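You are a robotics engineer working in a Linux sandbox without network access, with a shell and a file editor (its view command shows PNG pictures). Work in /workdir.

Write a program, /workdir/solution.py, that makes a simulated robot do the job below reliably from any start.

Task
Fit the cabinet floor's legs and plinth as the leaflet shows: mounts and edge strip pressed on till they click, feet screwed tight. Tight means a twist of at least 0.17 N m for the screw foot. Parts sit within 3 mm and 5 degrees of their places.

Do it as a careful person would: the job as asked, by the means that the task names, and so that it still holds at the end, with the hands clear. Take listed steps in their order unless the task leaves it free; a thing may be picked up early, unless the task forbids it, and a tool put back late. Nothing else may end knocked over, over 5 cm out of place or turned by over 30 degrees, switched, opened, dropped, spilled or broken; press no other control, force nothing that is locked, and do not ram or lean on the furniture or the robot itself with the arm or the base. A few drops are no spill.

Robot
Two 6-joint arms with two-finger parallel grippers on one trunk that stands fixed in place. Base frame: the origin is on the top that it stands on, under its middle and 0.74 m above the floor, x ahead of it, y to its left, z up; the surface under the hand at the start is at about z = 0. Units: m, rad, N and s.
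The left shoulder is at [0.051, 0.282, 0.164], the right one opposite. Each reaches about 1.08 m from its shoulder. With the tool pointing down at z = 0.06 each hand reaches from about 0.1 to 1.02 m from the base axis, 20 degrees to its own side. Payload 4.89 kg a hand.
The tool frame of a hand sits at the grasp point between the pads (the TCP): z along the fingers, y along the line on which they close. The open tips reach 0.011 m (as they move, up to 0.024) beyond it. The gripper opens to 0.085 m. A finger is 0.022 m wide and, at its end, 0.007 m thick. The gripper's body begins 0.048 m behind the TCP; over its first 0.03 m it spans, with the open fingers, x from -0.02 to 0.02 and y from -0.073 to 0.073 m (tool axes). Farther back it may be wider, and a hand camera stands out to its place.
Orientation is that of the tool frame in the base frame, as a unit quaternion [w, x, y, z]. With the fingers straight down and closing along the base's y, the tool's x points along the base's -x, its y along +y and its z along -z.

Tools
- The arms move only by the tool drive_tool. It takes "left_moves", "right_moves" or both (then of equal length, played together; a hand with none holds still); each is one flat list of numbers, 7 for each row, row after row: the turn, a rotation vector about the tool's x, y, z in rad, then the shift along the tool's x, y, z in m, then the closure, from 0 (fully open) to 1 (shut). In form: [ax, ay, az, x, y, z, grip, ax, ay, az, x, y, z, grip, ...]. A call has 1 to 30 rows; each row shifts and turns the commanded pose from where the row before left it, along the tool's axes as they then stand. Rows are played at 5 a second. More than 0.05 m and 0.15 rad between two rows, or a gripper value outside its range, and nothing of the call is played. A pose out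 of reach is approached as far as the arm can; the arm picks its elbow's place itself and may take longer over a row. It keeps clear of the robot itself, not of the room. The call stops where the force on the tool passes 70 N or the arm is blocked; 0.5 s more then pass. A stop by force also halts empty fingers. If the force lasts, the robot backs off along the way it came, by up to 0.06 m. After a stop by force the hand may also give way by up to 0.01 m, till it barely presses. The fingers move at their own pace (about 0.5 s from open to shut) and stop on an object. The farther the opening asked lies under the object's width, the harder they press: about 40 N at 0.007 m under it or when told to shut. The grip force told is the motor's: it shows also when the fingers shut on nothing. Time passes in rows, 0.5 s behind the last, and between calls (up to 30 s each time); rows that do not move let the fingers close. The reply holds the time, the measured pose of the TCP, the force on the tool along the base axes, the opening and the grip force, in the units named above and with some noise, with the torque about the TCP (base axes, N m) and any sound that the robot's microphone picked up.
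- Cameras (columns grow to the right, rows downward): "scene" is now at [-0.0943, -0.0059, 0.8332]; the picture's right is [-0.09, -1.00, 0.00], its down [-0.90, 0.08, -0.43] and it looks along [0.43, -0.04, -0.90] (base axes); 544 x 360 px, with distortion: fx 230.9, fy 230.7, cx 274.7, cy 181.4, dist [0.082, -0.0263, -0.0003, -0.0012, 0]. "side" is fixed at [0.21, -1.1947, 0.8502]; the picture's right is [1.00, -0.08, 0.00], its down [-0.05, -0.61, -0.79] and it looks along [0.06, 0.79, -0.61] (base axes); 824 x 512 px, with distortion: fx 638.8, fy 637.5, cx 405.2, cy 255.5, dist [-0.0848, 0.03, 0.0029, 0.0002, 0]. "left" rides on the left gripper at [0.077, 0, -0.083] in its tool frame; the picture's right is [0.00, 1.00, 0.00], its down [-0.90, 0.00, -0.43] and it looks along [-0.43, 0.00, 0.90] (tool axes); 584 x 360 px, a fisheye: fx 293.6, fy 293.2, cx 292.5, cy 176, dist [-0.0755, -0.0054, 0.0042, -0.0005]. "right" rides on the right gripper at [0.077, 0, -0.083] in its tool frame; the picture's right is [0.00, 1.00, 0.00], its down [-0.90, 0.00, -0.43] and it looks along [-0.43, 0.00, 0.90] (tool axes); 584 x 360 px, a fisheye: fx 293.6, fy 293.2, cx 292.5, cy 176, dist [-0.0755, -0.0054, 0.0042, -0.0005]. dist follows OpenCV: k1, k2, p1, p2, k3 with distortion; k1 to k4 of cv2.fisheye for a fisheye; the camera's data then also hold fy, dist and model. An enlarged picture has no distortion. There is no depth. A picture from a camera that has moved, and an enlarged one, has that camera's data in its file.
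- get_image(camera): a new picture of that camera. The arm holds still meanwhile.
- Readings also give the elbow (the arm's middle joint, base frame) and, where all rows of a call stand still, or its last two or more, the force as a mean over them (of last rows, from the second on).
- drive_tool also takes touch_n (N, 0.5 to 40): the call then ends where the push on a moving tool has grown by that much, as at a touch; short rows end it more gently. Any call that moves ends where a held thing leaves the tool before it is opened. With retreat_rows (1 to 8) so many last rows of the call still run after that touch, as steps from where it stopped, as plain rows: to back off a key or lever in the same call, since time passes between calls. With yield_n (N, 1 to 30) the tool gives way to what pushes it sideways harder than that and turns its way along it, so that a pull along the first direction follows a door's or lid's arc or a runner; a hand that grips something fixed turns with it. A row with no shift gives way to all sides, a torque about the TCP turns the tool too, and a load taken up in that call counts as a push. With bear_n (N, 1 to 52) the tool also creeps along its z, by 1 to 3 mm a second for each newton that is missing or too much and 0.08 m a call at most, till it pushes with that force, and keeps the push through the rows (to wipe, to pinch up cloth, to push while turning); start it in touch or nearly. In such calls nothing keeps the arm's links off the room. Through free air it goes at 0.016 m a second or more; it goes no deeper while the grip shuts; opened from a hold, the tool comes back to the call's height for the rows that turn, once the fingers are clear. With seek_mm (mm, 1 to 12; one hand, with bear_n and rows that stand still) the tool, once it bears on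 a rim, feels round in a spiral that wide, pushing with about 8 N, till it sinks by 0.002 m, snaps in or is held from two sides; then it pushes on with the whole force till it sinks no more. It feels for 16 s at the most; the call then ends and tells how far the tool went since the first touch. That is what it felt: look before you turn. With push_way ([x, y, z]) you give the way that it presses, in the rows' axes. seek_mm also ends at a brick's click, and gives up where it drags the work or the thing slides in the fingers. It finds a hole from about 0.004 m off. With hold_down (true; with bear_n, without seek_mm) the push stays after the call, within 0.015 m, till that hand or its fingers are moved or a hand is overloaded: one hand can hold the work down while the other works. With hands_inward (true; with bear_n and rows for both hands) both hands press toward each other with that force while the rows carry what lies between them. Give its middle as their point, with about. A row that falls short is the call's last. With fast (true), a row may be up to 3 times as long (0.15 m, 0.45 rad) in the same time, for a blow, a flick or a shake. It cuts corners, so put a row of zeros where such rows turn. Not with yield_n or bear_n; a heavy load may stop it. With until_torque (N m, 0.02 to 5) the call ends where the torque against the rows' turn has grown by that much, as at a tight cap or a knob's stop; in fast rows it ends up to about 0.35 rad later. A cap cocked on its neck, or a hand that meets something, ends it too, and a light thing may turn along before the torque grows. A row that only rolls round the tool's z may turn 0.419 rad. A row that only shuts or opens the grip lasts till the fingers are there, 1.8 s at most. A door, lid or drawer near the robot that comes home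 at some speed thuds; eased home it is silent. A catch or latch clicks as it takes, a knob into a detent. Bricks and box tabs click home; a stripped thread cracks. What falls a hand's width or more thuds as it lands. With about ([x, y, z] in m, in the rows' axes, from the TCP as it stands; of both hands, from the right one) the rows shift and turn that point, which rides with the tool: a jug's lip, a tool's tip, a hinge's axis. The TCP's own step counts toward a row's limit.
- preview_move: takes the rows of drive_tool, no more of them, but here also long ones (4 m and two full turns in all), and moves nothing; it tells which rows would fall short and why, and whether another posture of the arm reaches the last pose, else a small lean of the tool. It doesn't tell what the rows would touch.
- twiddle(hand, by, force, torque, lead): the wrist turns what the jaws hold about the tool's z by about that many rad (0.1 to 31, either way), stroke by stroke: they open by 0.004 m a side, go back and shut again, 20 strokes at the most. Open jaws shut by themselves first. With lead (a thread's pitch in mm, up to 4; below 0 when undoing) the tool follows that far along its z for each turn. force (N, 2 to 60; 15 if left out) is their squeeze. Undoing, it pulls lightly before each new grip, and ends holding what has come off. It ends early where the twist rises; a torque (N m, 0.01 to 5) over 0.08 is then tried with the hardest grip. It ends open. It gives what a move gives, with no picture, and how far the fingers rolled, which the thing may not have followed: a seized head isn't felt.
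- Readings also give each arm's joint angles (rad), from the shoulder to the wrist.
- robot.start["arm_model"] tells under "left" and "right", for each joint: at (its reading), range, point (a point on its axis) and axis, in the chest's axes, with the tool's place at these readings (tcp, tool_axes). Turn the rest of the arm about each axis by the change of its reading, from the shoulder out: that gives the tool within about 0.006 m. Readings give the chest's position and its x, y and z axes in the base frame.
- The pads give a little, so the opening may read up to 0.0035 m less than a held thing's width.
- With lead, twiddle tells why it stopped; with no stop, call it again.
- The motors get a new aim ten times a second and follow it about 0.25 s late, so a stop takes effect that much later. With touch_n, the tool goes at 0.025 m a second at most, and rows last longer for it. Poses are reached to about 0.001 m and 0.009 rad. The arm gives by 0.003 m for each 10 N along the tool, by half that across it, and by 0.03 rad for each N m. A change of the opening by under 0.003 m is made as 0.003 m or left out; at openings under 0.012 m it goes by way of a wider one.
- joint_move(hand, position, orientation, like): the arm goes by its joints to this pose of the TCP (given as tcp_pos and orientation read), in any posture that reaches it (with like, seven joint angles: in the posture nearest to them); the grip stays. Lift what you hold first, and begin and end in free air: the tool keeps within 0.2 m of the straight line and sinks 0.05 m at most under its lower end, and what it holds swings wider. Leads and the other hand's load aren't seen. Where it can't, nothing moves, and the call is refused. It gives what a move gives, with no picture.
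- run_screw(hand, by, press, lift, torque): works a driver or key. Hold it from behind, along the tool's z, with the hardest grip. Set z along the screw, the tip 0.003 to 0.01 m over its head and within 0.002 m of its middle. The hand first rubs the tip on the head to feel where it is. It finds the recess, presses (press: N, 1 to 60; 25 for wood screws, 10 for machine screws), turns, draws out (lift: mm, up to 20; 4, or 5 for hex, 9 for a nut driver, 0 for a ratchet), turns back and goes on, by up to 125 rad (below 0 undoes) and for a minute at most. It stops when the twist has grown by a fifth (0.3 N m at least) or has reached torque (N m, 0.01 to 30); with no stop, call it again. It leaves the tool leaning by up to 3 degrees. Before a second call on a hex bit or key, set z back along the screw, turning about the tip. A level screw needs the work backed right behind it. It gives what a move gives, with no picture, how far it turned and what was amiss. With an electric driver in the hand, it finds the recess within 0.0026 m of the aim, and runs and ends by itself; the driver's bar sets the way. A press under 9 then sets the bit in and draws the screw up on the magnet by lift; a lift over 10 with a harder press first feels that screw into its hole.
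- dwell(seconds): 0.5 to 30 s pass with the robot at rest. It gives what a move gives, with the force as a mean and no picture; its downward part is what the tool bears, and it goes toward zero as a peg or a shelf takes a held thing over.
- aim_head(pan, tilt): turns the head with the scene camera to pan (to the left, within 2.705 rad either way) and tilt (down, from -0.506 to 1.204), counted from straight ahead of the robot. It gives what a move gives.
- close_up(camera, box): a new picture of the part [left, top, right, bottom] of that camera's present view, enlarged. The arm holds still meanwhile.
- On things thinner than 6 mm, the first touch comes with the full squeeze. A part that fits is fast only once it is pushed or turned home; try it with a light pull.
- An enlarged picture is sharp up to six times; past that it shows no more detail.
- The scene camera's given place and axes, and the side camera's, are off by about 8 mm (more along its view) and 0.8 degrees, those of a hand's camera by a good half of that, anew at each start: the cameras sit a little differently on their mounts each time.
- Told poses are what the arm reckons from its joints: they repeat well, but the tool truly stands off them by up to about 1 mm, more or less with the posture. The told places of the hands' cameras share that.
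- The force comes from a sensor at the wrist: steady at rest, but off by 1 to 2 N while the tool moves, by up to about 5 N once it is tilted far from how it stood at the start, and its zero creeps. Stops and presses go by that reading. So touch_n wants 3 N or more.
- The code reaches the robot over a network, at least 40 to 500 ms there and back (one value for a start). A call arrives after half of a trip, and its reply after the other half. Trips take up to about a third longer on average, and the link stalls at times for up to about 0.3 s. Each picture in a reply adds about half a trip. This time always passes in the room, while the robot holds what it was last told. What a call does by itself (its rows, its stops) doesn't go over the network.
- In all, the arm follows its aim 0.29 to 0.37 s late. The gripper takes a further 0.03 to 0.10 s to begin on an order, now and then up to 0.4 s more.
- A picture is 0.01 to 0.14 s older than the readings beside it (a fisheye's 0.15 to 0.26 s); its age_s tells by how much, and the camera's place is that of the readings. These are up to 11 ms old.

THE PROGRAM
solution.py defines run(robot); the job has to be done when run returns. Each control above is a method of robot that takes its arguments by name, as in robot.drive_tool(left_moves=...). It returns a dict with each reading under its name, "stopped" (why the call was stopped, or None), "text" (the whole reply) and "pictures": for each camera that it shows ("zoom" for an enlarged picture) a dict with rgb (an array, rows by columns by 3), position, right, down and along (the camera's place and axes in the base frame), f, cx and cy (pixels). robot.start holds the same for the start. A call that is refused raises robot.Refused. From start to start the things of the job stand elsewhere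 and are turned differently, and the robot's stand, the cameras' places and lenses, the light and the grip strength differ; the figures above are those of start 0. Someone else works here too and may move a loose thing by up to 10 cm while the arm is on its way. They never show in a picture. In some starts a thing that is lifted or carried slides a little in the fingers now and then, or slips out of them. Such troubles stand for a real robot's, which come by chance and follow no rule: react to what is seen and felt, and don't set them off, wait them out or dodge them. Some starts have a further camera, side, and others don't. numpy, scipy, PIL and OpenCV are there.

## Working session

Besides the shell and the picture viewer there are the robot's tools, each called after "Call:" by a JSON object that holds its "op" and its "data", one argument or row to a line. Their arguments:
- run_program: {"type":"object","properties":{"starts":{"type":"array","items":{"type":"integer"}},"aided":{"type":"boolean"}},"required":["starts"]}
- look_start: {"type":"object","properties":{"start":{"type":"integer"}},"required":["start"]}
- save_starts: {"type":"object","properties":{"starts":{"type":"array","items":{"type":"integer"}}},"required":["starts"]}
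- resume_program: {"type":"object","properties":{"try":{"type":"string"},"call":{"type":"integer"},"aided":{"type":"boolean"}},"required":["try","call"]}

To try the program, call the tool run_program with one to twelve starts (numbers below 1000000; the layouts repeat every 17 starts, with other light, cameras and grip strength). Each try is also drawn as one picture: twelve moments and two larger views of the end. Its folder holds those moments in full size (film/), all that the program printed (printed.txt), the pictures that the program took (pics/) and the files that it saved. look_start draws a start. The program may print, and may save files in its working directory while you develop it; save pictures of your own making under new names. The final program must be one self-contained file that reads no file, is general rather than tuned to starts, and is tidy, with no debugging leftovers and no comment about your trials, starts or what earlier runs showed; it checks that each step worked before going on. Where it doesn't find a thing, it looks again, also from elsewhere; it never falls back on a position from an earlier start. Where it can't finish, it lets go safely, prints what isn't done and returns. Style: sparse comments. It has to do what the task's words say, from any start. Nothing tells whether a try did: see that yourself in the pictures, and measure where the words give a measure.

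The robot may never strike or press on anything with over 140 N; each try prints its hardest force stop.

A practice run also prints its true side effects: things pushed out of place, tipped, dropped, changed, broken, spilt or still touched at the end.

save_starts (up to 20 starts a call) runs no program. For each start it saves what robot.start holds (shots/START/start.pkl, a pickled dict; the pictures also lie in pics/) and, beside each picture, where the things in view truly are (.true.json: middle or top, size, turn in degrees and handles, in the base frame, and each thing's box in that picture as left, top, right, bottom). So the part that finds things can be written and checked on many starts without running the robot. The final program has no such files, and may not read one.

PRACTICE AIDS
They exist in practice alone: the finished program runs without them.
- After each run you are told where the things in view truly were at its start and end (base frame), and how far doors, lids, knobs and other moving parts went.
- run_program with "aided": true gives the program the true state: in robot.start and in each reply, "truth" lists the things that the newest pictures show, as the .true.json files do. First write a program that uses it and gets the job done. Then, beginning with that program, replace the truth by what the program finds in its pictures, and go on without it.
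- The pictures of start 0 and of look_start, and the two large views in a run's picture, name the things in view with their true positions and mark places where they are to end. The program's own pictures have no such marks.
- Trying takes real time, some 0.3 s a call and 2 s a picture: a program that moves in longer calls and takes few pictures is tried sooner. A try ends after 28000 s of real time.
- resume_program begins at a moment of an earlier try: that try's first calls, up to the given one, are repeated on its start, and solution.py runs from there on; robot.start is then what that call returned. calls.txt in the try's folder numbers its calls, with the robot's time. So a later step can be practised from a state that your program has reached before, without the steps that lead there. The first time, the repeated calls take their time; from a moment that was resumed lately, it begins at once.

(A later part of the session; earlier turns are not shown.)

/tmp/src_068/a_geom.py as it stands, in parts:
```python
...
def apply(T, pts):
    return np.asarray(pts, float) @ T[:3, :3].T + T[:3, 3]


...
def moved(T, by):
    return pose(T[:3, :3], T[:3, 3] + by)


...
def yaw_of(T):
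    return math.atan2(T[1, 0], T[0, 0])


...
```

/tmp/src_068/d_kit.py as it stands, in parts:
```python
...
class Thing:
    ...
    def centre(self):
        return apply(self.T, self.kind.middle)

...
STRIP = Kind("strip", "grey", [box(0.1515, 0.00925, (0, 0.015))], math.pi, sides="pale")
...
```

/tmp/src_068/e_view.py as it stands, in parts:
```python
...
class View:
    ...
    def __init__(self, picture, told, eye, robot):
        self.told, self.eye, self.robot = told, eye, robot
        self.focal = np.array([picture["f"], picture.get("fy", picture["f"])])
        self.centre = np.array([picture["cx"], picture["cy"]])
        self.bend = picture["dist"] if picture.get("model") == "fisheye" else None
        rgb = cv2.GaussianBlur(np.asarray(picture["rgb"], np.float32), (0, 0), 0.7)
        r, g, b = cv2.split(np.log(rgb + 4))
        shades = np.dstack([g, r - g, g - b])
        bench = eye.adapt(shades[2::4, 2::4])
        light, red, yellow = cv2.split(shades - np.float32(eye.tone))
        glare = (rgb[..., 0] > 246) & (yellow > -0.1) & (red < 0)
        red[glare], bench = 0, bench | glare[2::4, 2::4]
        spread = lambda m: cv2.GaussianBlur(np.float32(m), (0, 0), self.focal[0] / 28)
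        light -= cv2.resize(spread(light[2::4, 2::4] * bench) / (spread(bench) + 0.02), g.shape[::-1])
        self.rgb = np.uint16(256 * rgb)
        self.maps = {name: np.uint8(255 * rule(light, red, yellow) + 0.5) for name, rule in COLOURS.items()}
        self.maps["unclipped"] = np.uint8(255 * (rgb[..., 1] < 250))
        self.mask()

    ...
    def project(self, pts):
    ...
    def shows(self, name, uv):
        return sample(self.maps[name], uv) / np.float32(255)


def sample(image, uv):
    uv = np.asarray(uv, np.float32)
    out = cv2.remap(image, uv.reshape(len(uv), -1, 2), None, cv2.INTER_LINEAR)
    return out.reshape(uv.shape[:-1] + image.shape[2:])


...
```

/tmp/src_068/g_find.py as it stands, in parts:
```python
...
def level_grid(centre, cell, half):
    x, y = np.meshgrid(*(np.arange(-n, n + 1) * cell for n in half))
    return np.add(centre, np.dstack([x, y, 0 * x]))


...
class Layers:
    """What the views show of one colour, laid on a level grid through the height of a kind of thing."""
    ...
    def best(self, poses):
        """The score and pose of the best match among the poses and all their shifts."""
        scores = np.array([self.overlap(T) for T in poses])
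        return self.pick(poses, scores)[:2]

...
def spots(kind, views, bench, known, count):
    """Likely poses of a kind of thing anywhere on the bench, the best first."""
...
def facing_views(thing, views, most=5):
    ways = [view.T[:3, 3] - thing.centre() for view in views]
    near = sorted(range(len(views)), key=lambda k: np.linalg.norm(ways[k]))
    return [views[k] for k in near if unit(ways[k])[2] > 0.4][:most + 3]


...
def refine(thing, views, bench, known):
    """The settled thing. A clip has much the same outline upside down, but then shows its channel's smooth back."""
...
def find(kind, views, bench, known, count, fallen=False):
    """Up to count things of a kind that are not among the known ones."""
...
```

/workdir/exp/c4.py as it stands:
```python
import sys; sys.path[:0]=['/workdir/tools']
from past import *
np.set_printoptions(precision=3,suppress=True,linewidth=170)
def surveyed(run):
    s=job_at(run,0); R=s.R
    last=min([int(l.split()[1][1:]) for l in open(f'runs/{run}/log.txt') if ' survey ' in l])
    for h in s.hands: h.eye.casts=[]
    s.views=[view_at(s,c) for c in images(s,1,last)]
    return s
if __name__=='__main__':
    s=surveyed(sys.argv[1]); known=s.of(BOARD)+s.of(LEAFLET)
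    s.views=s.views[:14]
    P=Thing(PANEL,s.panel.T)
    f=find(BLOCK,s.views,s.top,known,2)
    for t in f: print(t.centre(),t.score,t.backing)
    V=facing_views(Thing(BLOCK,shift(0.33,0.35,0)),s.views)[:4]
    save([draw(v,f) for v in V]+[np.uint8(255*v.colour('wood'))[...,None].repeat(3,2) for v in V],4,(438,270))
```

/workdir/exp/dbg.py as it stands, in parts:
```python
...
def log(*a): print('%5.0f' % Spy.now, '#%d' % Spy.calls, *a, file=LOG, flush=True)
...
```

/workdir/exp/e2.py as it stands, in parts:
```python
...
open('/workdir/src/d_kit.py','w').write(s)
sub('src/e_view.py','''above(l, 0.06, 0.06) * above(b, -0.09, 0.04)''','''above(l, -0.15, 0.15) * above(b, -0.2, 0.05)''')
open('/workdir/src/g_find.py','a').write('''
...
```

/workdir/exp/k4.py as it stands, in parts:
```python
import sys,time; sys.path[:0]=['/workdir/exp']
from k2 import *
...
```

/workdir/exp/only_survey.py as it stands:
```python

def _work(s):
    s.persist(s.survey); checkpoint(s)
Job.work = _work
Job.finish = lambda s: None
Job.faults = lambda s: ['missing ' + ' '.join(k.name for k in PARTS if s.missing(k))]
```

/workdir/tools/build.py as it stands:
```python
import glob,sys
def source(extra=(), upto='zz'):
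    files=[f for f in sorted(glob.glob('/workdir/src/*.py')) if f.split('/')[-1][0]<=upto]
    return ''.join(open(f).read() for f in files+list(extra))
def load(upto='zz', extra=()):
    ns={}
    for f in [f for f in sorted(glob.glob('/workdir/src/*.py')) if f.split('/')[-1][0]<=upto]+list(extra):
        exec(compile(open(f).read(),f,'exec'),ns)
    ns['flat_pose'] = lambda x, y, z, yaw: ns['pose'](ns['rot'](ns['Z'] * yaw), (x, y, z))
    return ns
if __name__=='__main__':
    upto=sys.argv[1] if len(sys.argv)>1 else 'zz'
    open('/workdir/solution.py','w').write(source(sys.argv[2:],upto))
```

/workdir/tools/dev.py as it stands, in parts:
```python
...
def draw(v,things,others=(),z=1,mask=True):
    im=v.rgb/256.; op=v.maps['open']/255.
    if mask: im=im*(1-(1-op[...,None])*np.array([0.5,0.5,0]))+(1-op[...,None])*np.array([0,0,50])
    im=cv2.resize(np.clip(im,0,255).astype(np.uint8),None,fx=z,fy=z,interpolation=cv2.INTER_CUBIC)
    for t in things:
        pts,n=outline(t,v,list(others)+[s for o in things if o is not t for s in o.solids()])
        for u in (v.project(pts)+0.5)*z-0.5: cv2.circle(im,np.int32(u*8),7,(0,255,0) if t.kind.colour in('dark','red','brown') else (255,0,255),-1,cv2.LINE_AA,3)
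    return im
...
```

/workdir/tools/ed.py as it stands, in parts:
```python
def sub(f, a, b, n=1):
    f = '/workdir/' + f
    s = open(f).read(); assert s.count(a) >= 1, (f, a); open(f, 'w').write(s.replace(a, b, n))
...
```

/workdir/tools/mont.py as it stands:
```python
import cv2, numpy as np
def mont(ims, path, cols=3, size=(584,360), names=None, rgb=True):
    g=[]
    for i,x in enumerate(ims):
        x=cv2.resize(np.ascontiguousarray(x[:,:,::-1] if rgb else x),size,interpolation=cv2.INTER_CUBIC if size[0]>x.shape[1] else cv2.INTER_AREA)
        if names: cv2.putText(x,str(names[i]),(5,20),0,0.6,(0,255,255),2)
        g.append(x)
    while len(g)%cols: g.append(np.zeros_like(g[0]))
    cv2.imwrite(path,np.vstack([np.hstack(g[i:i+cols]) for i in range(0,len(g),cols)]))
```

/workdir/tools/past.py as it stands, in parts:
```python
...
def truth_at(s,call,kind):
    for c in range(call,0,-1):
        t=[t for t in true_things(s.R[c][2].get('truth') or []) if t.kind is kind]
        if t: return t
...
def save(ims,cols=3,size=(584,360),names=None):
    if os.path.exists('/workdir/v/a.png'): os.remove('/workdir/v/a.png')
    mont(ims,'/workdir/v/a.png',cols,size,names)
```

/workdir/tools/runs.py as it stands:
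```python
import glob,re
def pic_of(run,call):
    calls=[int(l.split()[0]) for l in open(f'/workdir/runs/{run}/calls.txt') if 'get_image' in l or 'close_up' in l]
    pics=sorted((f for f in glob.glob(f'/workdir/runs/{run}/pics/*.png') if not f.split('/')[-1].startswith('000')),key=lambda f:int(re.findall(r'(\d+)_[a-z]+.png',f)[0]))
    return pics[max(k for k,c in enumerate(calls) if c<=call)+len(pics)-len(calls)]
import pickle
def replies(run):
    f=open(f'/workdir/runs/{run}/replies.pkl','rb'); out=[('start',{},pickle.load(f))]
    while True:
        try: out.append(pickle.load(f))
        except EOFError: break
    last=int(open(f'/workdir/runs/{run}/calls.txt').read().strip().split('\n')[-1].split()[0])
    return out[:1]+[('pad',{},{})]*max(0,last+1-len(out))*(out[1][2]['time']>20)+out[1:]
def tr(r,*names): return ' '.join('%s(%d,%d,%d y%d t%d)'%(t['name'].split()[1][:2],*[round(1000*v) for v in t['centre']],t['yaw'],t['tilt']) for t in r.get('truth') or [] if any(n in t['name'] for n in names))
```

```bash
cd /workdir && python tools/build.py && cat runs/070_start205/log.txt | cut -c1-400; cat > exp/u1.py <<'E'
import sys; sys.path[:0]=['/workdir/tools','/workdir/exp']
from c4 import *
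s=surveyed(sys.argv[1]); known=[t for t in s.things if t.kind is not STRIP]
true=truth_at(s,len(s.R)-1,STRIP)[0]; print('true',true.centre(),[h.eye.tone for h in s.hands])
for T in spots(STRIP,s.views,s.top,known,1): print('spot',T[:3,3],np.degrees(yaw_of(T)))
for fallen in False,True:
    for t in find(STRIP,s.views,s.top,known,1,fallen): print(fallen,t.centre(),t.score,t.backing,t.T[:3,2])
V=facing_views(true,s.views)[:6]
t=refine(true,V,s.top,known); print('refine true',t.centre(),t.score,t.backing, Layers(STRIP,V,s.top,known,t.centre(),0).best([moved(t.T,t.centre()*(-1,-1,0))])[0])
for v in V:
    uv=v.project(apply(true.T,level_grid((0,0,0.015),0.004,(30,0))))[0]; ok=v.shows('open',uv[None])[0]>0.9
    rgb=sample(v.rgb,uv[None])[0][ok]/256.
    if len(rgb):
        l=np.log(rgb+4); print(v.T[:3,3],np.median(rgb,0),'l,a,b',np.median(np.c_[l[:,1],l[:,0]-l[:,1],l[:,1]-l[:,2]],0)-v.eye.tone,'grey',v.shows('grey',uv[None])[0][ok].mean())
save([draw(v,[]) for v in V[:3]]+[v.maps['grey'][...,None].repeat(3,2) for v in V[:3]]+[draw(v,[]) for v in V[3:]]+[v.maps['grey'][...,None].repeat(3,2) for v in V[3:]],3,(500,308))
E
OMP_NUM_THREADS=1 python exp/u1.py 070_start205
```

```text
   56 #20 look (232.0,-165.6,82.2) True 
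   81 #33 look (232.0,-165.6,82.2) True 
  124 #39 look (486.6,-269.2,9.0) True 
  124 #40 look (486.5,-268.7,8.8) True 
  151 #43 look (40.0,280.0,20.0) True 
  151 #43 look (560.0,0.0,20.0) False 
  151 #43 search strip False [46.9s]
  151 #43 survey pa75(228.2,-170.5,11.8) bo68(339.6,60.8,46.5) le91(636,-108,133.3) bl94(299.1,183,12) bl86(299.6,-483.3,12.2) mo91(194.8,-359.6,19) mo89(344,301.1,19.9) mo88(298.1,-362.1,19.4) mo87(444.1,280.2,20) cl76(477.6,164.2,13.6) cl73(513.2,-502.9,13.1) fo89(344.1,-592.7,27.6) fo89(195.2,158.4,27.7) fo82(106.9,225.6,27.3) fo80(192.8,-579,28.1) [69.8s]
  151 #43 cpu 70.756369576
true [ 0.488 -0.268  0.008] [array([5.281, 0.091, 0.217], dtype=float32), array([5.049, 0.385, 0.393], dtype=float32)]
spot [ 0.489 -0.267  0.   ] 90.0
spot [ 0.489 -0.372  0.   ] 90.0
spot [ 0.724 -0.8    0.   ] 81.0
spot [ 0.497 -0.17   0.   ] 85.5
spot [ 0.772 -0.614  0.   ] 72.0
spot [ 0.513 -0.073  0.   ] 81.0
spot [ 0.489 -0.477  0.   ] 90.0
False [ 0.736 -0.801  0.008] 0.36355545942659506 0.2549019607843137 [-0.    -0.007  1.   ]
False [ 0.51  -0.147  0.007] 0.3140768768654929 0.26229508196721313 [0.002 0.011 1.   ]
True [ 0.716 -0.791  0.038] 0.36439348730173976 0.21296296296296297 [0.005 0.064 0.998]
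True [ 0.51  -0.147  0.007] 0.3140768768654929 0.26229508196721313 [0.002 0.011 1.   ]
refine true [ 0.487 -0.269  0.008] 0.5573211215450871 0.7297297297297297 0.45820445
[ 0.33  -0.196  0.276] [254.375 235.973 197.527] l,a,b [ 0.431 -0.312 -0.218] grey 0.34444445
[ 0.343 -0.145  0.273] [242.883 252.098 243.84 ] l,a,b [ 0.264 -0.128 -0.186] grey 1.0
[ 0.567 -0.221  0.346] [254.594 218.547 181.035] l,a,b [ 0.356 -0.235 -0.209] grey 0.95390546
[ 0.567 -0.221  0.346] [254.441 251.422 208.566] l,a,b [ 0.494 -0.374 -0.21 ] grey 0.0006428801
```

View /workdir/v/a.png

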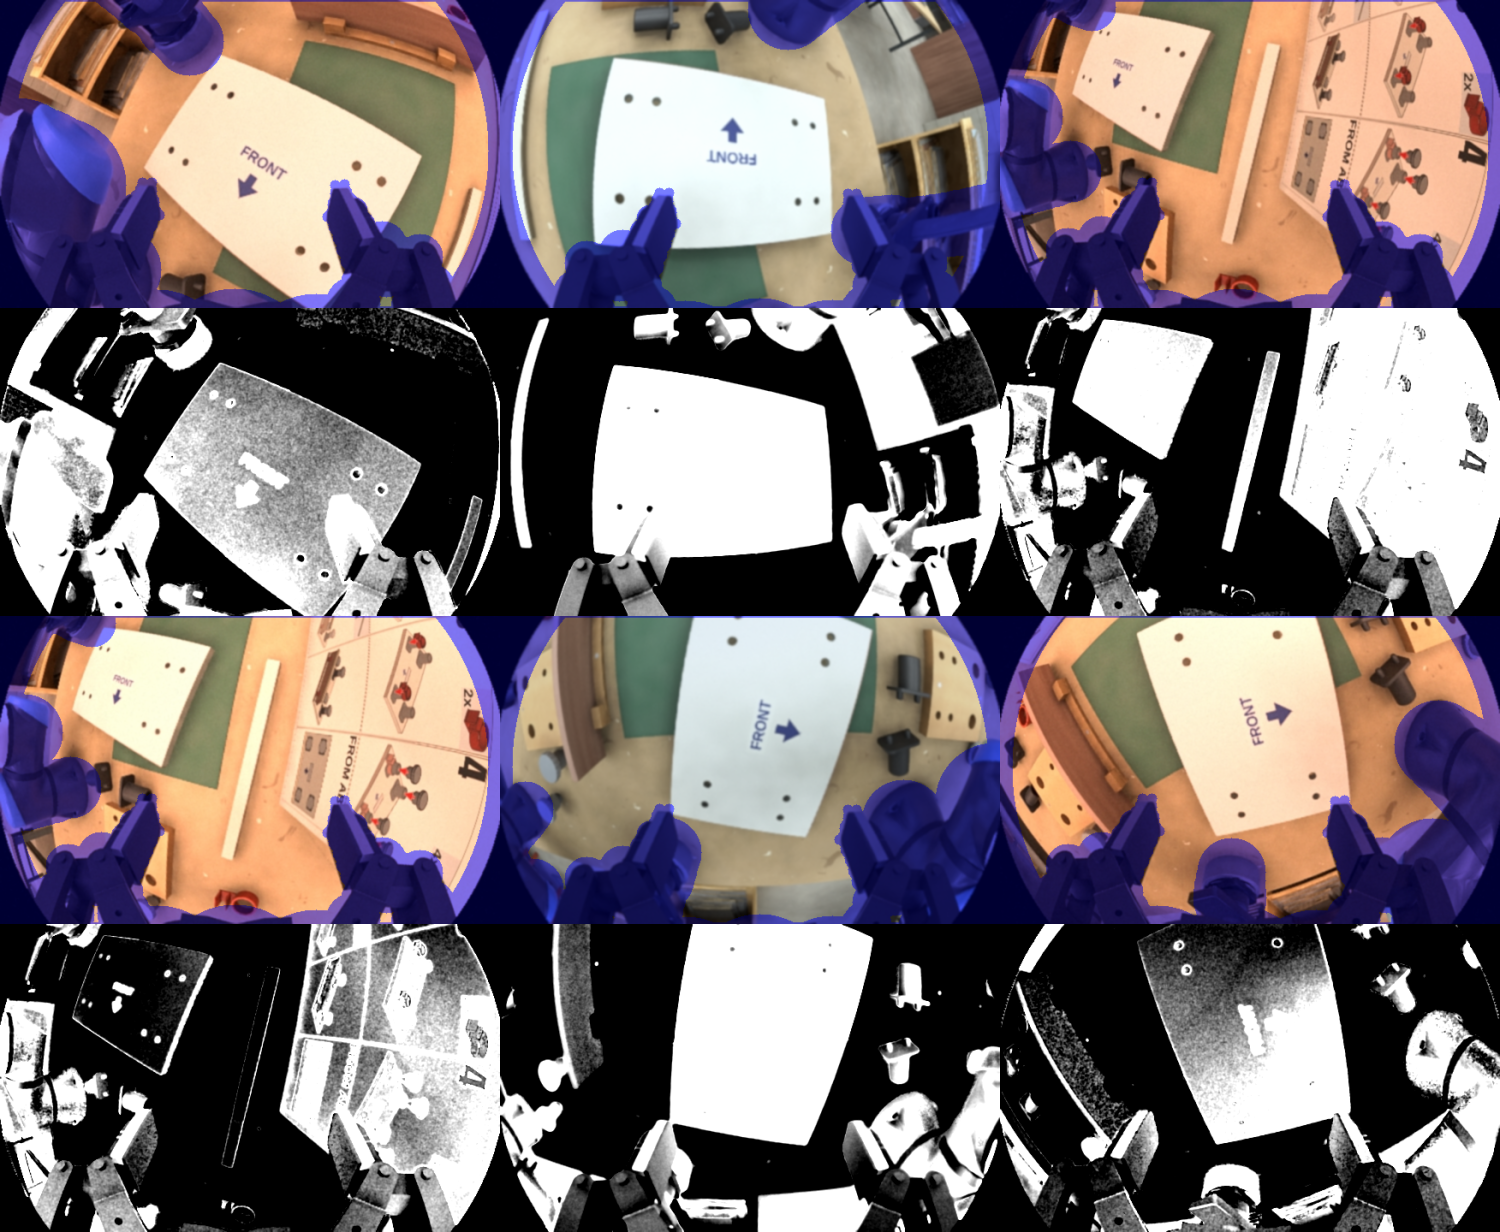

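```bash
cd /workdir && python - <<'E'
import sys; sys.path.insert(0,'tools')
from ed import sub
sub('src/e_view.py', """        glare = (rgb[..., 0] > 246) & (yellow > -0.1) & (red < 0)
        red[glare], bench = 0, bench | glare[2::4, 2::4]
""", """        clipped, warm = rgb[..., 0] > 246, yellow > -0.1
        bench |= (clipped & warm & (red < 0))[2::4, 2::4]
        red[clipped] = np.maximum(red, 0.7 * yellow * ~warm)[clipped]
""")
E
OMP_NUM_THREADS=1 python exp/u1.py 070_start205; cat exp/c5.py | head -40; ls shots | tr '\n' ' '
```

```text
true [ 0.488 -0.268  0.008] [array([5.281, 0.091, 0.217], dtype=float32), array([5.049, 0.385, 0.393], dtype=float32)]
spot [ 0.489 -0.267  0.   ] 90.0
spot [ 0.489 -0.372  0.   ] 90.0
spot [ 0.497 -0.17   0.   ] 85.5
spot [ 0.732 -0.8    0.   ] 85.5
spot [ 0.812 -0.695  0.   ] 9.0
spot [ 0.522 -0.073  0.   ] 76.5
spot [ 0.796 -0.598  0.   ] 63.0
False [ 0.486 -0.268  0.009] 0.7776947031896326 0.8055555555555556 [ 0.005 -0.004  1.   ]
True [ 0.486 -0.268  0.009] 0.7776947031896326 0.8055555555555556 [ 0.005 -0.004  1.   ]
refine true [ 0.486 -0.269  0.009] 0.7951628332100218 0.7638888888888888 0.72871053
[ 0.33  -0.196  0.276] [254.375 235.973 197.527] l,a,b [ 0.431 -0.312 -0.218] grey 1.0
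[ 0.343 -0.145  0.273] [242.883 252.098 243.84 ] l,a,b [ 0.264 -0.128 -0.186] grey 1.0
[ 0.567 -0.221  0.346] [254.594 218.547 181.035] l,a,b [ 0.356 -0.235 -0.209] grey 1.0
[ 0.567 -0.221  0.346] [254.441 251.422 208.566] l,a,b [ 0.494 -0.374 -0.21 ] grey 1.0
import sys; sys.path[:0]=['/workdir/tools']
from past import *
np.set_printoptions(precision=2,suppress=True,linewidth=190)
q=lambda x:' '.join('%5.2f'%v for v in np.quantile(x,(0.05,0.5,0.95)))
for run in sorted(glob.glob('runs/041_*'))+['runs/037_start39']:
    run=run[5:]; L=[l for l in open(f'runs/{run}/log.txt') if 'track_plinth 0' in l]
    if not L: continue
    c=int(L[0].split()[1][1:]); s=job_at(run,c+1); v=view_at(s,c)
    S=np.zeros(v.open.shape,np.uint8); masks={}
    def m(ts):
        out=np.zeros(v.open.shape,np.uint8)
        for t in ts:
            for p in t.kind.corners: cv2.fillConvexPoly(out,cv2.convexHull(np.int32(v.project(apply(t.T,p)))),1)
        return out
    k=np.ones((7,7)); feet=cv2.erode(m(s.of(FOOT)),k)&~cv2.dilate(m(s.of(BOARD)+s.of(CLIP)),k)&1
    pan=cv2.erode(m([s.panel]),np.ones((21,21)))&~cv2.dilate(m(s.of(BOARD)+s.of(CLIP)+s.of(FOOT)+s.of(MOUNT)),k)&1
    for n,M in ('foot',feet),('panel',pan):
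        x=v.shades[(M>0)&(v.open>0)]
        if len(x): print(run[-2:],'%5s'%n,'l',q(x[:,0]),' a',q(x[:,1]),' b',q(x[:,2]),' a+b+.0l',q(x[:,1]+x[:,2]),' a+b+.2l',q(x[:,1]+x[:,2]+0.2*x[:,0]))
0 1 10 11 12 13 14 15 16 2 3 4 5 5000 5001 5002 5003 5004 5005 5006 5007 5008 5009 5010 5011 5012 5013 5014 5015 5016 5017 5018 5019 5020 5021 5022 5023 5024 5025 5026 5027 5028 5029 5030 5031 5032 5033 5034 5035 5036 5037 5038 5039 5040 5041 5042 5043 5044 5045 5046 5047 5048 5049 5050 5051 5052 5053 5054 5055 5056 5057 5058 5059 6 7 8 9 
```

Call:
{"op": "save_starts", "data": {
  "starts": [300,301,302,303,304,305,306,307,308,309,310,311,312,313,314,315,316,317,318,319]
}}

```text
shots/300: start.pkl, pics/000_scene.true.json, pics/000_right.true.json, pics/000_left.true.json, pics/000_side.true.json
shots/301: start.pkl, pics/000_scene.true.json, pics/000_right.true.json, pics/000_left.true.json, pics/000_side.true.json
shots/302: start.pkl, pics/000_scene.true.json, pics/000_right.true.json, pics/000_left.true.json, pics/000_side.true.json
shots/303: start.pkl, pics/000_scene.true.json, pics/000_right.true.json, pics/000_left.true.json, pics/000_side.true.json
shots/304: start.pkl, pics/000_scene.true.json, pics/000_right.true.json, pics/000_left.true.json, pics/000_side.true.json
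shots/305: start.pkl, pics/000_scene.true.json, pics/000_right.true.json, pics/000_left.true.json, pics/000_side.true.json
shots/306: start.pkl, pics/000_scene.true.json, pics/000_right.true.json, pics/000_left.true.json, pics/000_side.true.json
shots/307: start.pkl, pics/000_scene.true.json, pics/000_right.true.json, pics/000_left.true.json, pics/000_side.true.json
shots/308: start.pkl, pics/000_scene.true.json, pics/000_right.true.json, pics/000_left.true.json, pics/000_side.true.json
shots/309: start.pkl, pics/000_scene.true.json, pics/000_right.true.json, pics/000_left.true.json, pics/000_side.true.json
shots/310: start.pkl, pics/000_scene.true.json, pics/000_right.true.json, pics/000_left.true.json, pics/000_side.true.json
shots/311: start.pkl, pics/000_scene.true.json, pics/000_right.true.json, pics/000_left.true.json, pics/000_side.true.json
shots/312: start.pkl, pics/000_scene.true.json, pics/000_right.true.json, pics/000_left.true.json, pics/000_side.true.json
shots/313: start.pkl, pics/000_scene.true.json, pics/000_right.true.json, pics/000_left.true.json, pics/000_side.true.json
shots/314: start.pkl, pics/000_scene.true.json, pics/000_right.true.json, pics/000_left.true.json, pics/000_side.true.json
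shots/315: start.pkl, pics/000_scene.true.json, pics/000_right.true.json, pics/000_left.true.json, pics/000_side.true.json
shots/316: start.pkl, pics/000_scene.true.json, pics/000_right.true.json, pics/000_left.true.json, pics/000_side.true.json
shots/317: start.pkl, pics/000_scene.true.json, pics/000_right.true.json, pics/000_left.true.json, pics/000_side.true.json
shots/318: start.pkl, pics/000_scene.true.json, pics/000_right.true.json, pics/000_left.true.json, pics/000_side.true.json
shots/319: start.pkl, pics/000_scene.true.json, pics/000_right.true.json, pics/000_left.true.json, pics/000_side.true.json
```

Call:
{"op": "save_starts", "data": {
  "starts": [320,321,322,323,324,325,326,327,328,329,330,331,332,333,334,335,336,337,338,339]
}}

```text
shots/320: start.pkl, pics/000_scene.true.json, pics/000_right.true.json, pics/000_left.true.json, pics/000_side.true.json
shots/321: start.pkl, pics/000_scene.true.json, pics/000_right.true.json, pics/000_left.true.json, pics/000_side.true.json
shots/322: start.pkl, pics/000_scene.true.json, pics/000_right.true.json, pics/000_left.true.json, pics/000_side.true.json
shots/323: start.pkl, pics/000_scene.true.json, pics/000_right.true.json, pics/000_left.true.json, pics/000_side.true.json
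shots/324: start.pkl, pics/000_scene.true.json, pics/000_right.true.json, pics/000_left.true.json, pics/000_side.true.json
shots/325: start.pkl, pics/000_scene.true.json, pics/000_right.true.json, pics/000_left.true.json, pics/000_side.true.json
shots/326: start.pkl, pics/000_scene.true.json, pics/000_right.true.json, pics/000_left.true.json, pics/000_side.true.json
shots/327: start.pkl, pics/000_scene.true.json, pics/000_right.true.json, pics/000_left.true.json, pics/000_side.true.json
shots/328: start.pkl, pics/000_scene.true.json, pics/000_right.true.json, pics/000_left.true.json, pics/000_side.true.json
shots/329: start.pkl, pics/000_scene.true.json, pics/000_right.true.json, pics/000_left.true.json, pics/000_side.true.json
shots/330: start.pkl, pics/000_scene.true.json, pics/000_right.true.json, pics/000_left.true.json, pics/000_side.true.json
shots/331: start.pkl, pics/000_scene.true.json, pics/000_right.true.json, pics/000_left.true.json, pics/000_side.true.json
shots/332: start.pkl, pics/000_scene.true.json, pics/000_right.true.json, pics/000_left.true.json, pics/000_side.true.json
shots/333: start.pkl, pics/000_scene.true.json, pics/000_right.true.json, pics/000_left.true.json, pics/000_side.true.json
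shots/334: start.pkl, pics/000_scene.true.json, pics/000_right.true.json, pics/000_left.true.json, pics/000_side.true.json
shots/335: start.pkl, pics/000_scene.true.json, pics/000_right.true.json, pics/000_left.true.json, pics/000_side.true.json
shots/336: start.pkl, pics/000_scene.true.json, pics/000_right.true.json, pics/000_left.true.json, pics/000_side.true.json
shots/337: start.pkl, pics/000_scene.true.json, pics/000_right.true.json, pics/000_left.true.json, pics/000_side.true.json
shots/338: start.pkl, pics/000_scene.true.json, pics/000_right.true.json, pics/000_left.true.json, pics/000_side.true.json
shots/339: start.pkl, pics/000_scene.true.json, pics/000_right.true.json, pics/000_left.true.json, pics/000_side.true.json
```

Call:
{"op": "save_starts", "data": {
  "starts": [340,341,342,343,344,345,346,347,348,349,350,351,352,353,354,355,356,357,358,359]
}}

```text
shots/340: start.pkl, pics/000_scene.true.json, pics/000_right.true.json, pics/000_left.true.json, pics/000_side.true.json
shots/341: start.pkl, pics/000_scene.true.json, pics/000_right.true.json, pics/000_left.true.json, pics/000_side.true.json
shots/342: start.pkl, pics/000_scene.true.json, pics/000_right.true.json, pics/000_left.true.json, pics/000_side.true.json
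shots/343: start.pkl, pics/000_scene.true.json, pics/000_right.true.json, pics/000_left.true.json, pics/000_side.true.json
shots/344: start.pkl, pics/000_scene.true.json, pics/000_right.true.json, pics/000_left.true.json, pics/000_side.true.json
shots/345: start.pkl, pics/000_scene.true.json, pics/000_right.true.json, pics/000_left.true.json, pics/000_side.true.json
shots/346: start.pkl, pics/000_scene.true.json, pics/000_right.true.json, pics/000_left.true.json, pics/000_side.true.json
shots/347: start.pkl, pics/000_scene.true.json, pics/000_right.true.json, pics/000_left.true.json, pics/000_side.true.json
shots/348: start.pkl, pics/000_scene.true.json, pics/000_right.true.json, pics/000_left.true.json, pics/000_side.true.json
shots/349: start.pkl, pics/000_scene.true.json, pics/000_right.true.json, pics/000_left.true.json, pics/000_side.true.json
shots/350: start.pkl, pics/000_scene.true.json, pics/000_right.true.json, pics/000_left.true.json, pics/000_side.true.json
shots/351: start.pkl, pics/000_scene.true.json, pics/000_right.true.json, pics/000_left.true.json, pics/000_side.true.json
shots/352: start.pkl, pics/000_scene.true.json, pics/000_right.true.json, pics/000_left.true.json, pics/000_side.true.json
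shots/353: start.pkl, pics/000_scene.true.json, pics/000_right.true.json, pics/000_left.true.json, pics/000_side.true.json
shots/354: start.pkl, pics/000_scene.true.json, pics/000_right.true.json, pics/000_left.true.json, pics/000_side.true.json
shots/355: start.pkl, pics/000_scene.true.json, pics/000_right.true.json, pics/000_left.true.json, pics/000_side.true.json
shots/356: start.pkl, pics/000_scene.true.json, pics/000_right.true.json, pics/000_left.true.json, pics/000_side.true.json
shots/357: start.pkl, pics/000_scene.true.json, pics/000_right.true.json, pics/000_left.true.json, pics/000_side.true.json
shots/358: start.pkl, pics/000_scene.true.json, pics/000_right.true.json, pics/000_left.true.json, pics/000_side.true.json
shots/359: start.pkl, pics/000_scene.true.json, pics/000_right.true.json, pics/000_left.true.json, pics/000_side.true.json
```

Call:
{"op": "save_starts", "data": {
  "starts": [360,361,362,363,364,365,366,367,368,369,370,371,372,373,374,375,376,377,378,379]
}}

```text
shots/360: start.pkl, pics/000_scene.true.json, pics/000_right.true.json, pics/000_left.true.json, pics/000_side.true.json
shots/361: start.pkl, pics/000_scene.true.json, pics/000_right.true.json, pics/000_left.true.json, pics/000_side.true.json
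shots/362: start.pkl, pics/000_scene.true.json, pics/000_right.true.json, pics/000_left.true.json, pics/000_side.true.json
shots/363: start.pkl, pics/000_scene.true.json, pics/000_right.true.json, pics/000_left.true.json, pics/000_side.true.json
shots/364: start.pkl, pics/000_scene.true.json, pics/000_right.true.json, pics/000_left.true.json, pics/000_side.true.json
shots/365: start.pkl, pics/000_scene.true.json, pics/000_right.true.json, pics/000_left.true.json, pics/000_side.true.json
shots/366: start.pkl, pics/000_scene.true.json, pics/000_right.true.json, pics/000_left.true.json, pics/000_side.true.json
shots/367: start.pkl, pics/000_scene.true.json, pics/000_right.true.json, pics/000_left.true.json, pics/000_side.true.json
shots/368: start.pkl, pics/000_scene.true.json, pics/000_right.true.json, pics/000_left.true.json, pics/000_side.true.json
shots/369: start.pkl, pics/000_scene.true.json, pics/000_right.true.json, pics/000_left.true.json, pics/000_side.true.json
shots/370: start.pkl, pics/000_scene.true.json, pics/000_right.true.json, pics/000_left.true.json, pics/000_side.true.json
shots/371: start.pkl, pics/000_scene.true.json, pics/000_right.true.json, pics/000_left.true.json, pics/000_side.true.json
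shots/372: start.pkl, pics/000_scene.true.json, pics/000_right.true.json, pics/000_left.true.json, pics/000_side.true.json
shots/373: start.pkl, pics/000_scene.true.json, pics/000_right.true.json, pics/000_left.true.json, pics/000_side.true.json
shots/374: start.pkl, pics/000_scene.true.json, pics/000_right.true.json, pics/000_left.true.json, pics/000_side.true.json
shots/375: start.pkl, pics/000_scene.true.json, pics/000_right.true.json, pics/000_left.true.json, pics/000_side.true.json
shots/376: start.pkl, pics/000_scene.true.json, pics/000_right.true.json, pics/000_left.true.json, pics/000_side.true.json
shots/377: start.pkl, pics/000_scene.true.json, pics/000_right.true.json, pics/000_left.true.json, pics/000_side.true.json
shots/378: start.pkl, pics/000_scene.true.json, pics/000_right.true.json, pics/000_left.true.json, pics/000_side.true.json
shots/379: start.pkl, pics/000_scene.true.json, pics/000_right.true.json, pics/000_left.true.json, pics/000_side.true.json
```

Call:
{"op": "save_starts", "data": {
  "starts": [380,381,382,383,384,385,386,387,388,389,390,391,392,393,394,395,396,397,398,399]
}}

```text
shots/380: start.pkl, pics/000_scene.true.json, pics/000_right.true.json, pics/000_left.true.json, pics/000_side.true.json
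shots/381: start.pkl, pics/000_scene.true.json, pics/000_right.true.json, pics/000_left.true.json, pics/000_side.true.json
shots/382: start.pkl, pics/000_scene.true.json, pics/000_right.true.json, pics/000_left.true.json, pics/000_side.true.json
shots/383: start.pkl, pics/000_scene.true.json, pics/000_right.true.json, pics/000_left.true.json, pics/000_side.true.json
shots/384: start.pkl, pics/000_scene.true.json, pics/000_right.true.json, pics/000_left.true.json, pics/000_side.true.json
shots/385: start.pkl, pics/000_scene.true.json, pics/000_right.true.json, pics/000_left.true.json, pics/000_side.true.json
shots/386: start.pkl, pics/000_scene.true.json, pics/000_right.true.json, pics/000_left.true.json, pics/000_side.true.json
shots/387: start.pkl, pics/000_scene.true.json, pics/000_right.true.json, pics/000_left.true.json, pics/000_side.true.json
shots/388: start.pkl, pics/000_scene.true.json, pics/000_right.true.json, pics/000_left.true.json, pics/000_side.true.json
shots/389: start.pkl, pics/000_scene.true.json, pics/000_right.true.json, pics/000_left.true.json, pics/000_side.true.json
shots/390: start.pkl, pics/000_scene.true.json, pics/000_right.true.json, pics/000_left.true.json, pics/000_side.true.json
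shots/391: start.pkl, pics/000_scene.true.json, pics/000_right.true.json, pics/000_left.true.json, pics/000_side.true.json
shots/392: start.pkl, pics/000_scene.true.json, pics/000_right.true.json, pics/000_left.true.json, pics/000_side.true.json
shots/393: start.pkl, pics/000_scene.true.json, pics/000_right.true.json, pics/000_left.true.json, pics/000_side.true.json
shots/394: start.pkl, pics/000_scene.true.json, pics/000_right.true.json, pics/000_left.true.json, pics/000_side.true.json
shots/395: start.pkl, pics/000_scene.true.json, pics/000_right.true.json, pics/000_left.true.json, pics/000_side.true.json
shots/396: start.pkl, pics/000_scene.true.json, pics/000_right.true.json, pics/000_left.true.json, pics/000_side.true.json
shots/397: start.pkl, pics/000_scene.true.json, pics/000_right.true.json, pics/000_left.true.json, pics/000_side.true.json
shots/398: start.pkl, pics/000_scene.true.json, pics/000_right.true.json, pics/000_left.true.json, pics/000_side.true.json
shots/399: start.pkl, pics/000_scene.true.json, pics/000_right.true.json, pics/000_left.true.json, pics/000_side.true.json
```

```bash
cd /workdir; cat > exp/casts.py <<'E'
import glob,re,cv2,numpy as np,pickle
src={}
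for f in glob.glob('runs/*/pics/000_left.png'):
    if '_start' in f and int(f.split('/')[1][:3])>30 and open(f.replace('pics/000_left.png','calls.txt')).read(2)=='1 ': src[int(re.findall(r'start(\d+)',f)[0])]=(f,True)
for f in glob.glob('shots/*/pics/000_left.png'): src.setdefault(int(f.split('/')[1]),(f,False))
rows=[]
for n,(f,ran) in sorted(src.items()):
    for side in 'left','right':
        im=cv2.imread(f.replace('left',side))[:,:,::-1].astype(np.float32); rgb=cv2.GaussianBlur(im,(0,0),0.7)[2::4,2::4]
        r,g,b=cv2.split(np.log(rgb+4)); sh=np.dstack([g,r-g,g-b]); lit=sh[(g>4.4)&(r<5.54)]; w=lit[:,1]+lit[:,2]
        cast=np.median(lit[np.abs(w-np.quantile(w,0.75,method='lower'))<0.05],0)
        bench=(np.abs(sh-(5.1,cast[1],cast[2]+0.03))<(0.7,0.09,0.14)).all(2); tone=np.median(sh[bench],0)
        G=im[...,1]; hp=G-cv2.GaussianBlur(G,(0,0),1.5); noise=np.median(np.abs(hp[2::4,2::4][bench]))*1.48
        e=lambda s:np.hypot(*np.gradient(cv2.GaussianBlur(G,(0,0),s)))[200:,150:430]; sharp=np.quantile(e(0.5),0.99)/np.quantile(e(2),0.99)
        rows.append((n,side=='right',ran,*tone,noise,sharp,(rgb[...,0]>246).mean(),(rgb[...,2]>246).mean()))
A=np.array(rows,float); np.save('exp/casts.npy',A); print(len(A)//2,'starts',int(A[:,2].sum()//2),'run')
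for k,name in enumerate(('l','a','b','noise','sharp','Rclip','Bclip'),3):
    o=np.argsort(A[:,k]); f=lambda i:'%d%s%s:%.2f'%(A[i,0],'LR'[int(A[i,1])],'*'*int(A[i,2]),A[i,k])
    print(name,'med %.2f'%np.median(A[:,k]),'| low',*map(f,o[:7]),'| high',*map(f,o[:-8:-1]))
print(np.round(A[A[:,0]==205],2))
E
python exp/casts.py
```

```text
Traceback (most recent call last):
  File "/workdir/exp/casts.py", line 4, in <module>
    if '_start' in f and int(f.split('/')[1][:3])>30 and open(f.replace('pics/000_left.png','calls.txt')).read(2)=='1 ': src[int(re.findall(r'start(\d+)',f)[0])]=(f,True)
                                                         ~~~~^^^^^^^^^^^^^^^^^^^^^^^^^^^^^^^^^^^^^^^^^^^^
FileNotFoundError: [Errno 2] No such file or directory: 'runs/045_start56/calls.txt'
```

```bash
cd /workdir && sed -i "s/and open(f.replace('pics\/000_left.png','calls.txt')).read(2)=='1 '/and int(f.split('\/')[1][:3]) not in (45,66,67,69,43,44) and glob.glob(f.replace('pics\/000_left.png','calls.txt'))/" exp/casts.py && python exp/casts.py
```

```text
345 starts 184 run
l med 5.17 | low 5054R:4.72 365L:4.77 396L:4.80 140R*:4.80 312R:4.81 181R*:4.90 12R*:4.90 | high 15R*:5.52 5052R:5.48 348L:5.44 100R*:5.42 335L:5.42 5013L:5.41 213R*:5.41
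a med 0.14 | low 370L:-0.29 39R*:-0.07 5040R:0.01 210L*:0.02 15R*:0.03 189L*:0.03 381R:0.03 | high 205R*:0.38 372L:0.26 162L*:0.24 327R:0.24 37L*:0.24 330R:0.23 386R:0.23
b med 0.25 | low 370L:0.03 357R:0.06 5040R:0.07 377R:0.08 210L*:0.08 5052R:0.09 39R*:0.11 | high 205R*:0.38 327R:0.34 106L*:0.34 385L:0.33 111L*:0.33 37L*:0.33 391L:0.33
noise med 1.45 | low 334R:0.83 82R*:0.83 396L:0.84 47R*:0.85 5029L:0.85 346R:0.87 98R*:0.89 | high 103L*:4.03 348L:3.31 104L*:3.13 1L*:2.99 148R*:2.86 87R*:2.86 5025L:2.86
sharp med 2.06 | low 308L:1.54 322R:1.54 377R:1.57 55L*:1.58 47R*:1.60 210R*:1.60 5048R:1.61 | high 179L*:2.87 124L*:2.86 324L:2.81 33L*:2.77 52L*:2.75 332L:2.73 5L*:2.72
Rclip med 0.01 | low 0L*:0.00 5056R:0.00 1R*:0.00 2L*:0.00 5024R:0.00 5023L:0.00 81L*:0.00 | high 348L:0.64 15R*:0.59 113R*:0.57 103L*:0.54 380R:0.53 5025L:0.49 5052R:0.49
Bclip med 0.00 | low 123R*:0.00 155R*:0.00 154L*:0.00 153L*:0.00 363L:0.00 362R:0.00 361R:0.00 | high 80R*:0.23 103L*:0.18 5025L:0.17 113R*:0.15 87R*:0.15 39R*:0.14 325R:0.14
[[2.05e+02 0.00e+00 1.00e+00 5.21e+00 9.00e-02 2.10e-01 1.12e+00 1.95e+00
  0.00e+00 0.00e+00]
 [2.05e+02 1.00e+00 1.00e+00 5.15e+00 3.80e-01 3.80e-01 2.15e+00 2.17e+00
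  2.40e-01 0.00e+00]]
```

```bash
cd /workdir && cat > exp/seq.py <<'E'
import sys,json,os; sys.path[:0]=['tools']
from runs import pic_of
from mont import mont
import cv2,numpy as np
run=sys.argv[1]
calls=[(int(l.split()[0]),l.split()[1]) for l in open(f'runs/{run}/calls.txt') if 'get_image' in l]
if len(sys.argv)==2 or sys.argv[2]=='list':
    a,b=map(int,sys.argv[3:5]) if len(sys.argv)>3 else (0,9999)
    out=[]
    for c,t in calls:
        if a<=c<=b:
            p=pic_of(run,c); j=json.load(open(p[:-4]+'.json')); P,A=np.array(j['position']),np.array(j['along']); hit=P-A*(P[2]-0.03)/A[2]
            out.append('%d%s(%d,%d,h%d)'%(c,p.split('_')[-1][0].upper(),100*hit[0],100*hit[1],100*P[2]))
    print(' '.join(out))
else:
    cs=list(map(int,sys.argv[2:]))
    if os.path.exists('v/a.png'): os.remove('v/a.png')
    mont([cv2.imread(pic_of(run,c))[:,:,::-1] for c in cs],'v/a.png',3,(500,308),[str(c) for c in cs])
E
python exp/seq.py 068_start216 list 190 520
```

```text
190L(28,4,h20) 191R(25,28,h18) 193L(27,4,h18) 194R(25,28,h18) 199L(28,4,h20) 202R(4,-11,h17) 210R(30,25,h23) 213R(28,25,h20) 214L(1,23,h19) 216R(27,25,h18) 217L(1,23,h19) 222R(28,25,h20) 225R(35,-23,h21) 231R(41,2,h27) 234R(40,3,h23) 235L(16,-15,h20) 237R(39,3,h21) 238L(16,-15,h20) 244R(41,2,h28) 247R(34,3,h26) 275R(35,6,h25) 277R(33,-28,h21) 284R(34,-29,h21) 286R(33,-29,h21) 288R(35,-32,h32) 290L(41,51,h21) 296L(24,2,h27) 299L(26,3,h23) 300R(15,24,h23) 302L(26,3,h22) 303R(15,24,h23) 308L(24,2,h28) 311L(25,7,h26) 337L(29,7,h26) 339L(9,53,h11) 346L(14,52,h19) 348L(14,52,h21) 350L(13,52,h20) 356L(34,13,h29) 359L(35,15,h26) 360R(17,41,h20) 362L(35,16,h24) 363R(17,41,h20) 368L(36,20,h27) 371R(35,23,h26) 399R(35,26,h25) 402L(29,-33,h19) 408L(61,59,h20) 413L(61,60,h19) 415L(60,57,h14) 421L(20,18,h29) 424L(21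,19,h26) 425R(20,43,h22) 427L(21,19,h24) 428R(20,43,h22) 430L(21,19,h24) 431R(20,43,h22) 436L(24,22,h27) 439L(24,27,h26) 446L(23,27,h27) 448L(29,28,h28) 450L(27,23,h32) 452L(33,36,h26) 454L(34,35,h28) 456R(32,36,h22) 459R(15,22,h8) 466R(46,-16,h21) 471R(50,-25,h16) 473L(48,-21,h14) 479L(20,32,h29) 482L(21,32,h26) 483R(26,53,h22) 485L(22,31,h24) 486R(26,53,h22) 491L(24,28,h28) 493L(24,27,h26)
```

```bash
cd /workdir && python exp/seq.py 068_start216 277 284 286 288 402 436 439 446 448 450 452 454 456 459 466; awk 'NR>274 && NR<290 || NR>430 && NR<467' runs/068_start216/calls.txt | tr '\n' ';' | sed 's/ s drive_tool/d/g; s/ s get_image/I/g'
```

```text
275 555.5I;276 559.4d;277 559.5I;278 561.0d;279 564.4d;280 565.5d;281 566.6d;282 568.5d;283 570.0d;284 570.1I;285 573.8d;286 573.9I;287 575.9d;288 576.0I;289 579.9d;431 857.1I;432 859.1d;433 860.6d;434 862.0d;435 863.9d;436 864.0I;437 867.6d;438 872.1d;439 872.2I;440 873.7d;441 877.0d;442 878.2d;443 879.3d;444 881.0d;445 882.9d;446 883.0I;447 886.8d;448 886.9I;449 888.8d;450 889.0I;451 891.5d;452 891.6I;453 896.4d;454 896.5I;455 900.7d;456 900.9I;457 907.7d;458 910.7d;459 910.8I;460 912.3d;461 913.6d;462 916.9d;463 918.0d;464 920.0d;465 925.5d;466 925.6I;
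```

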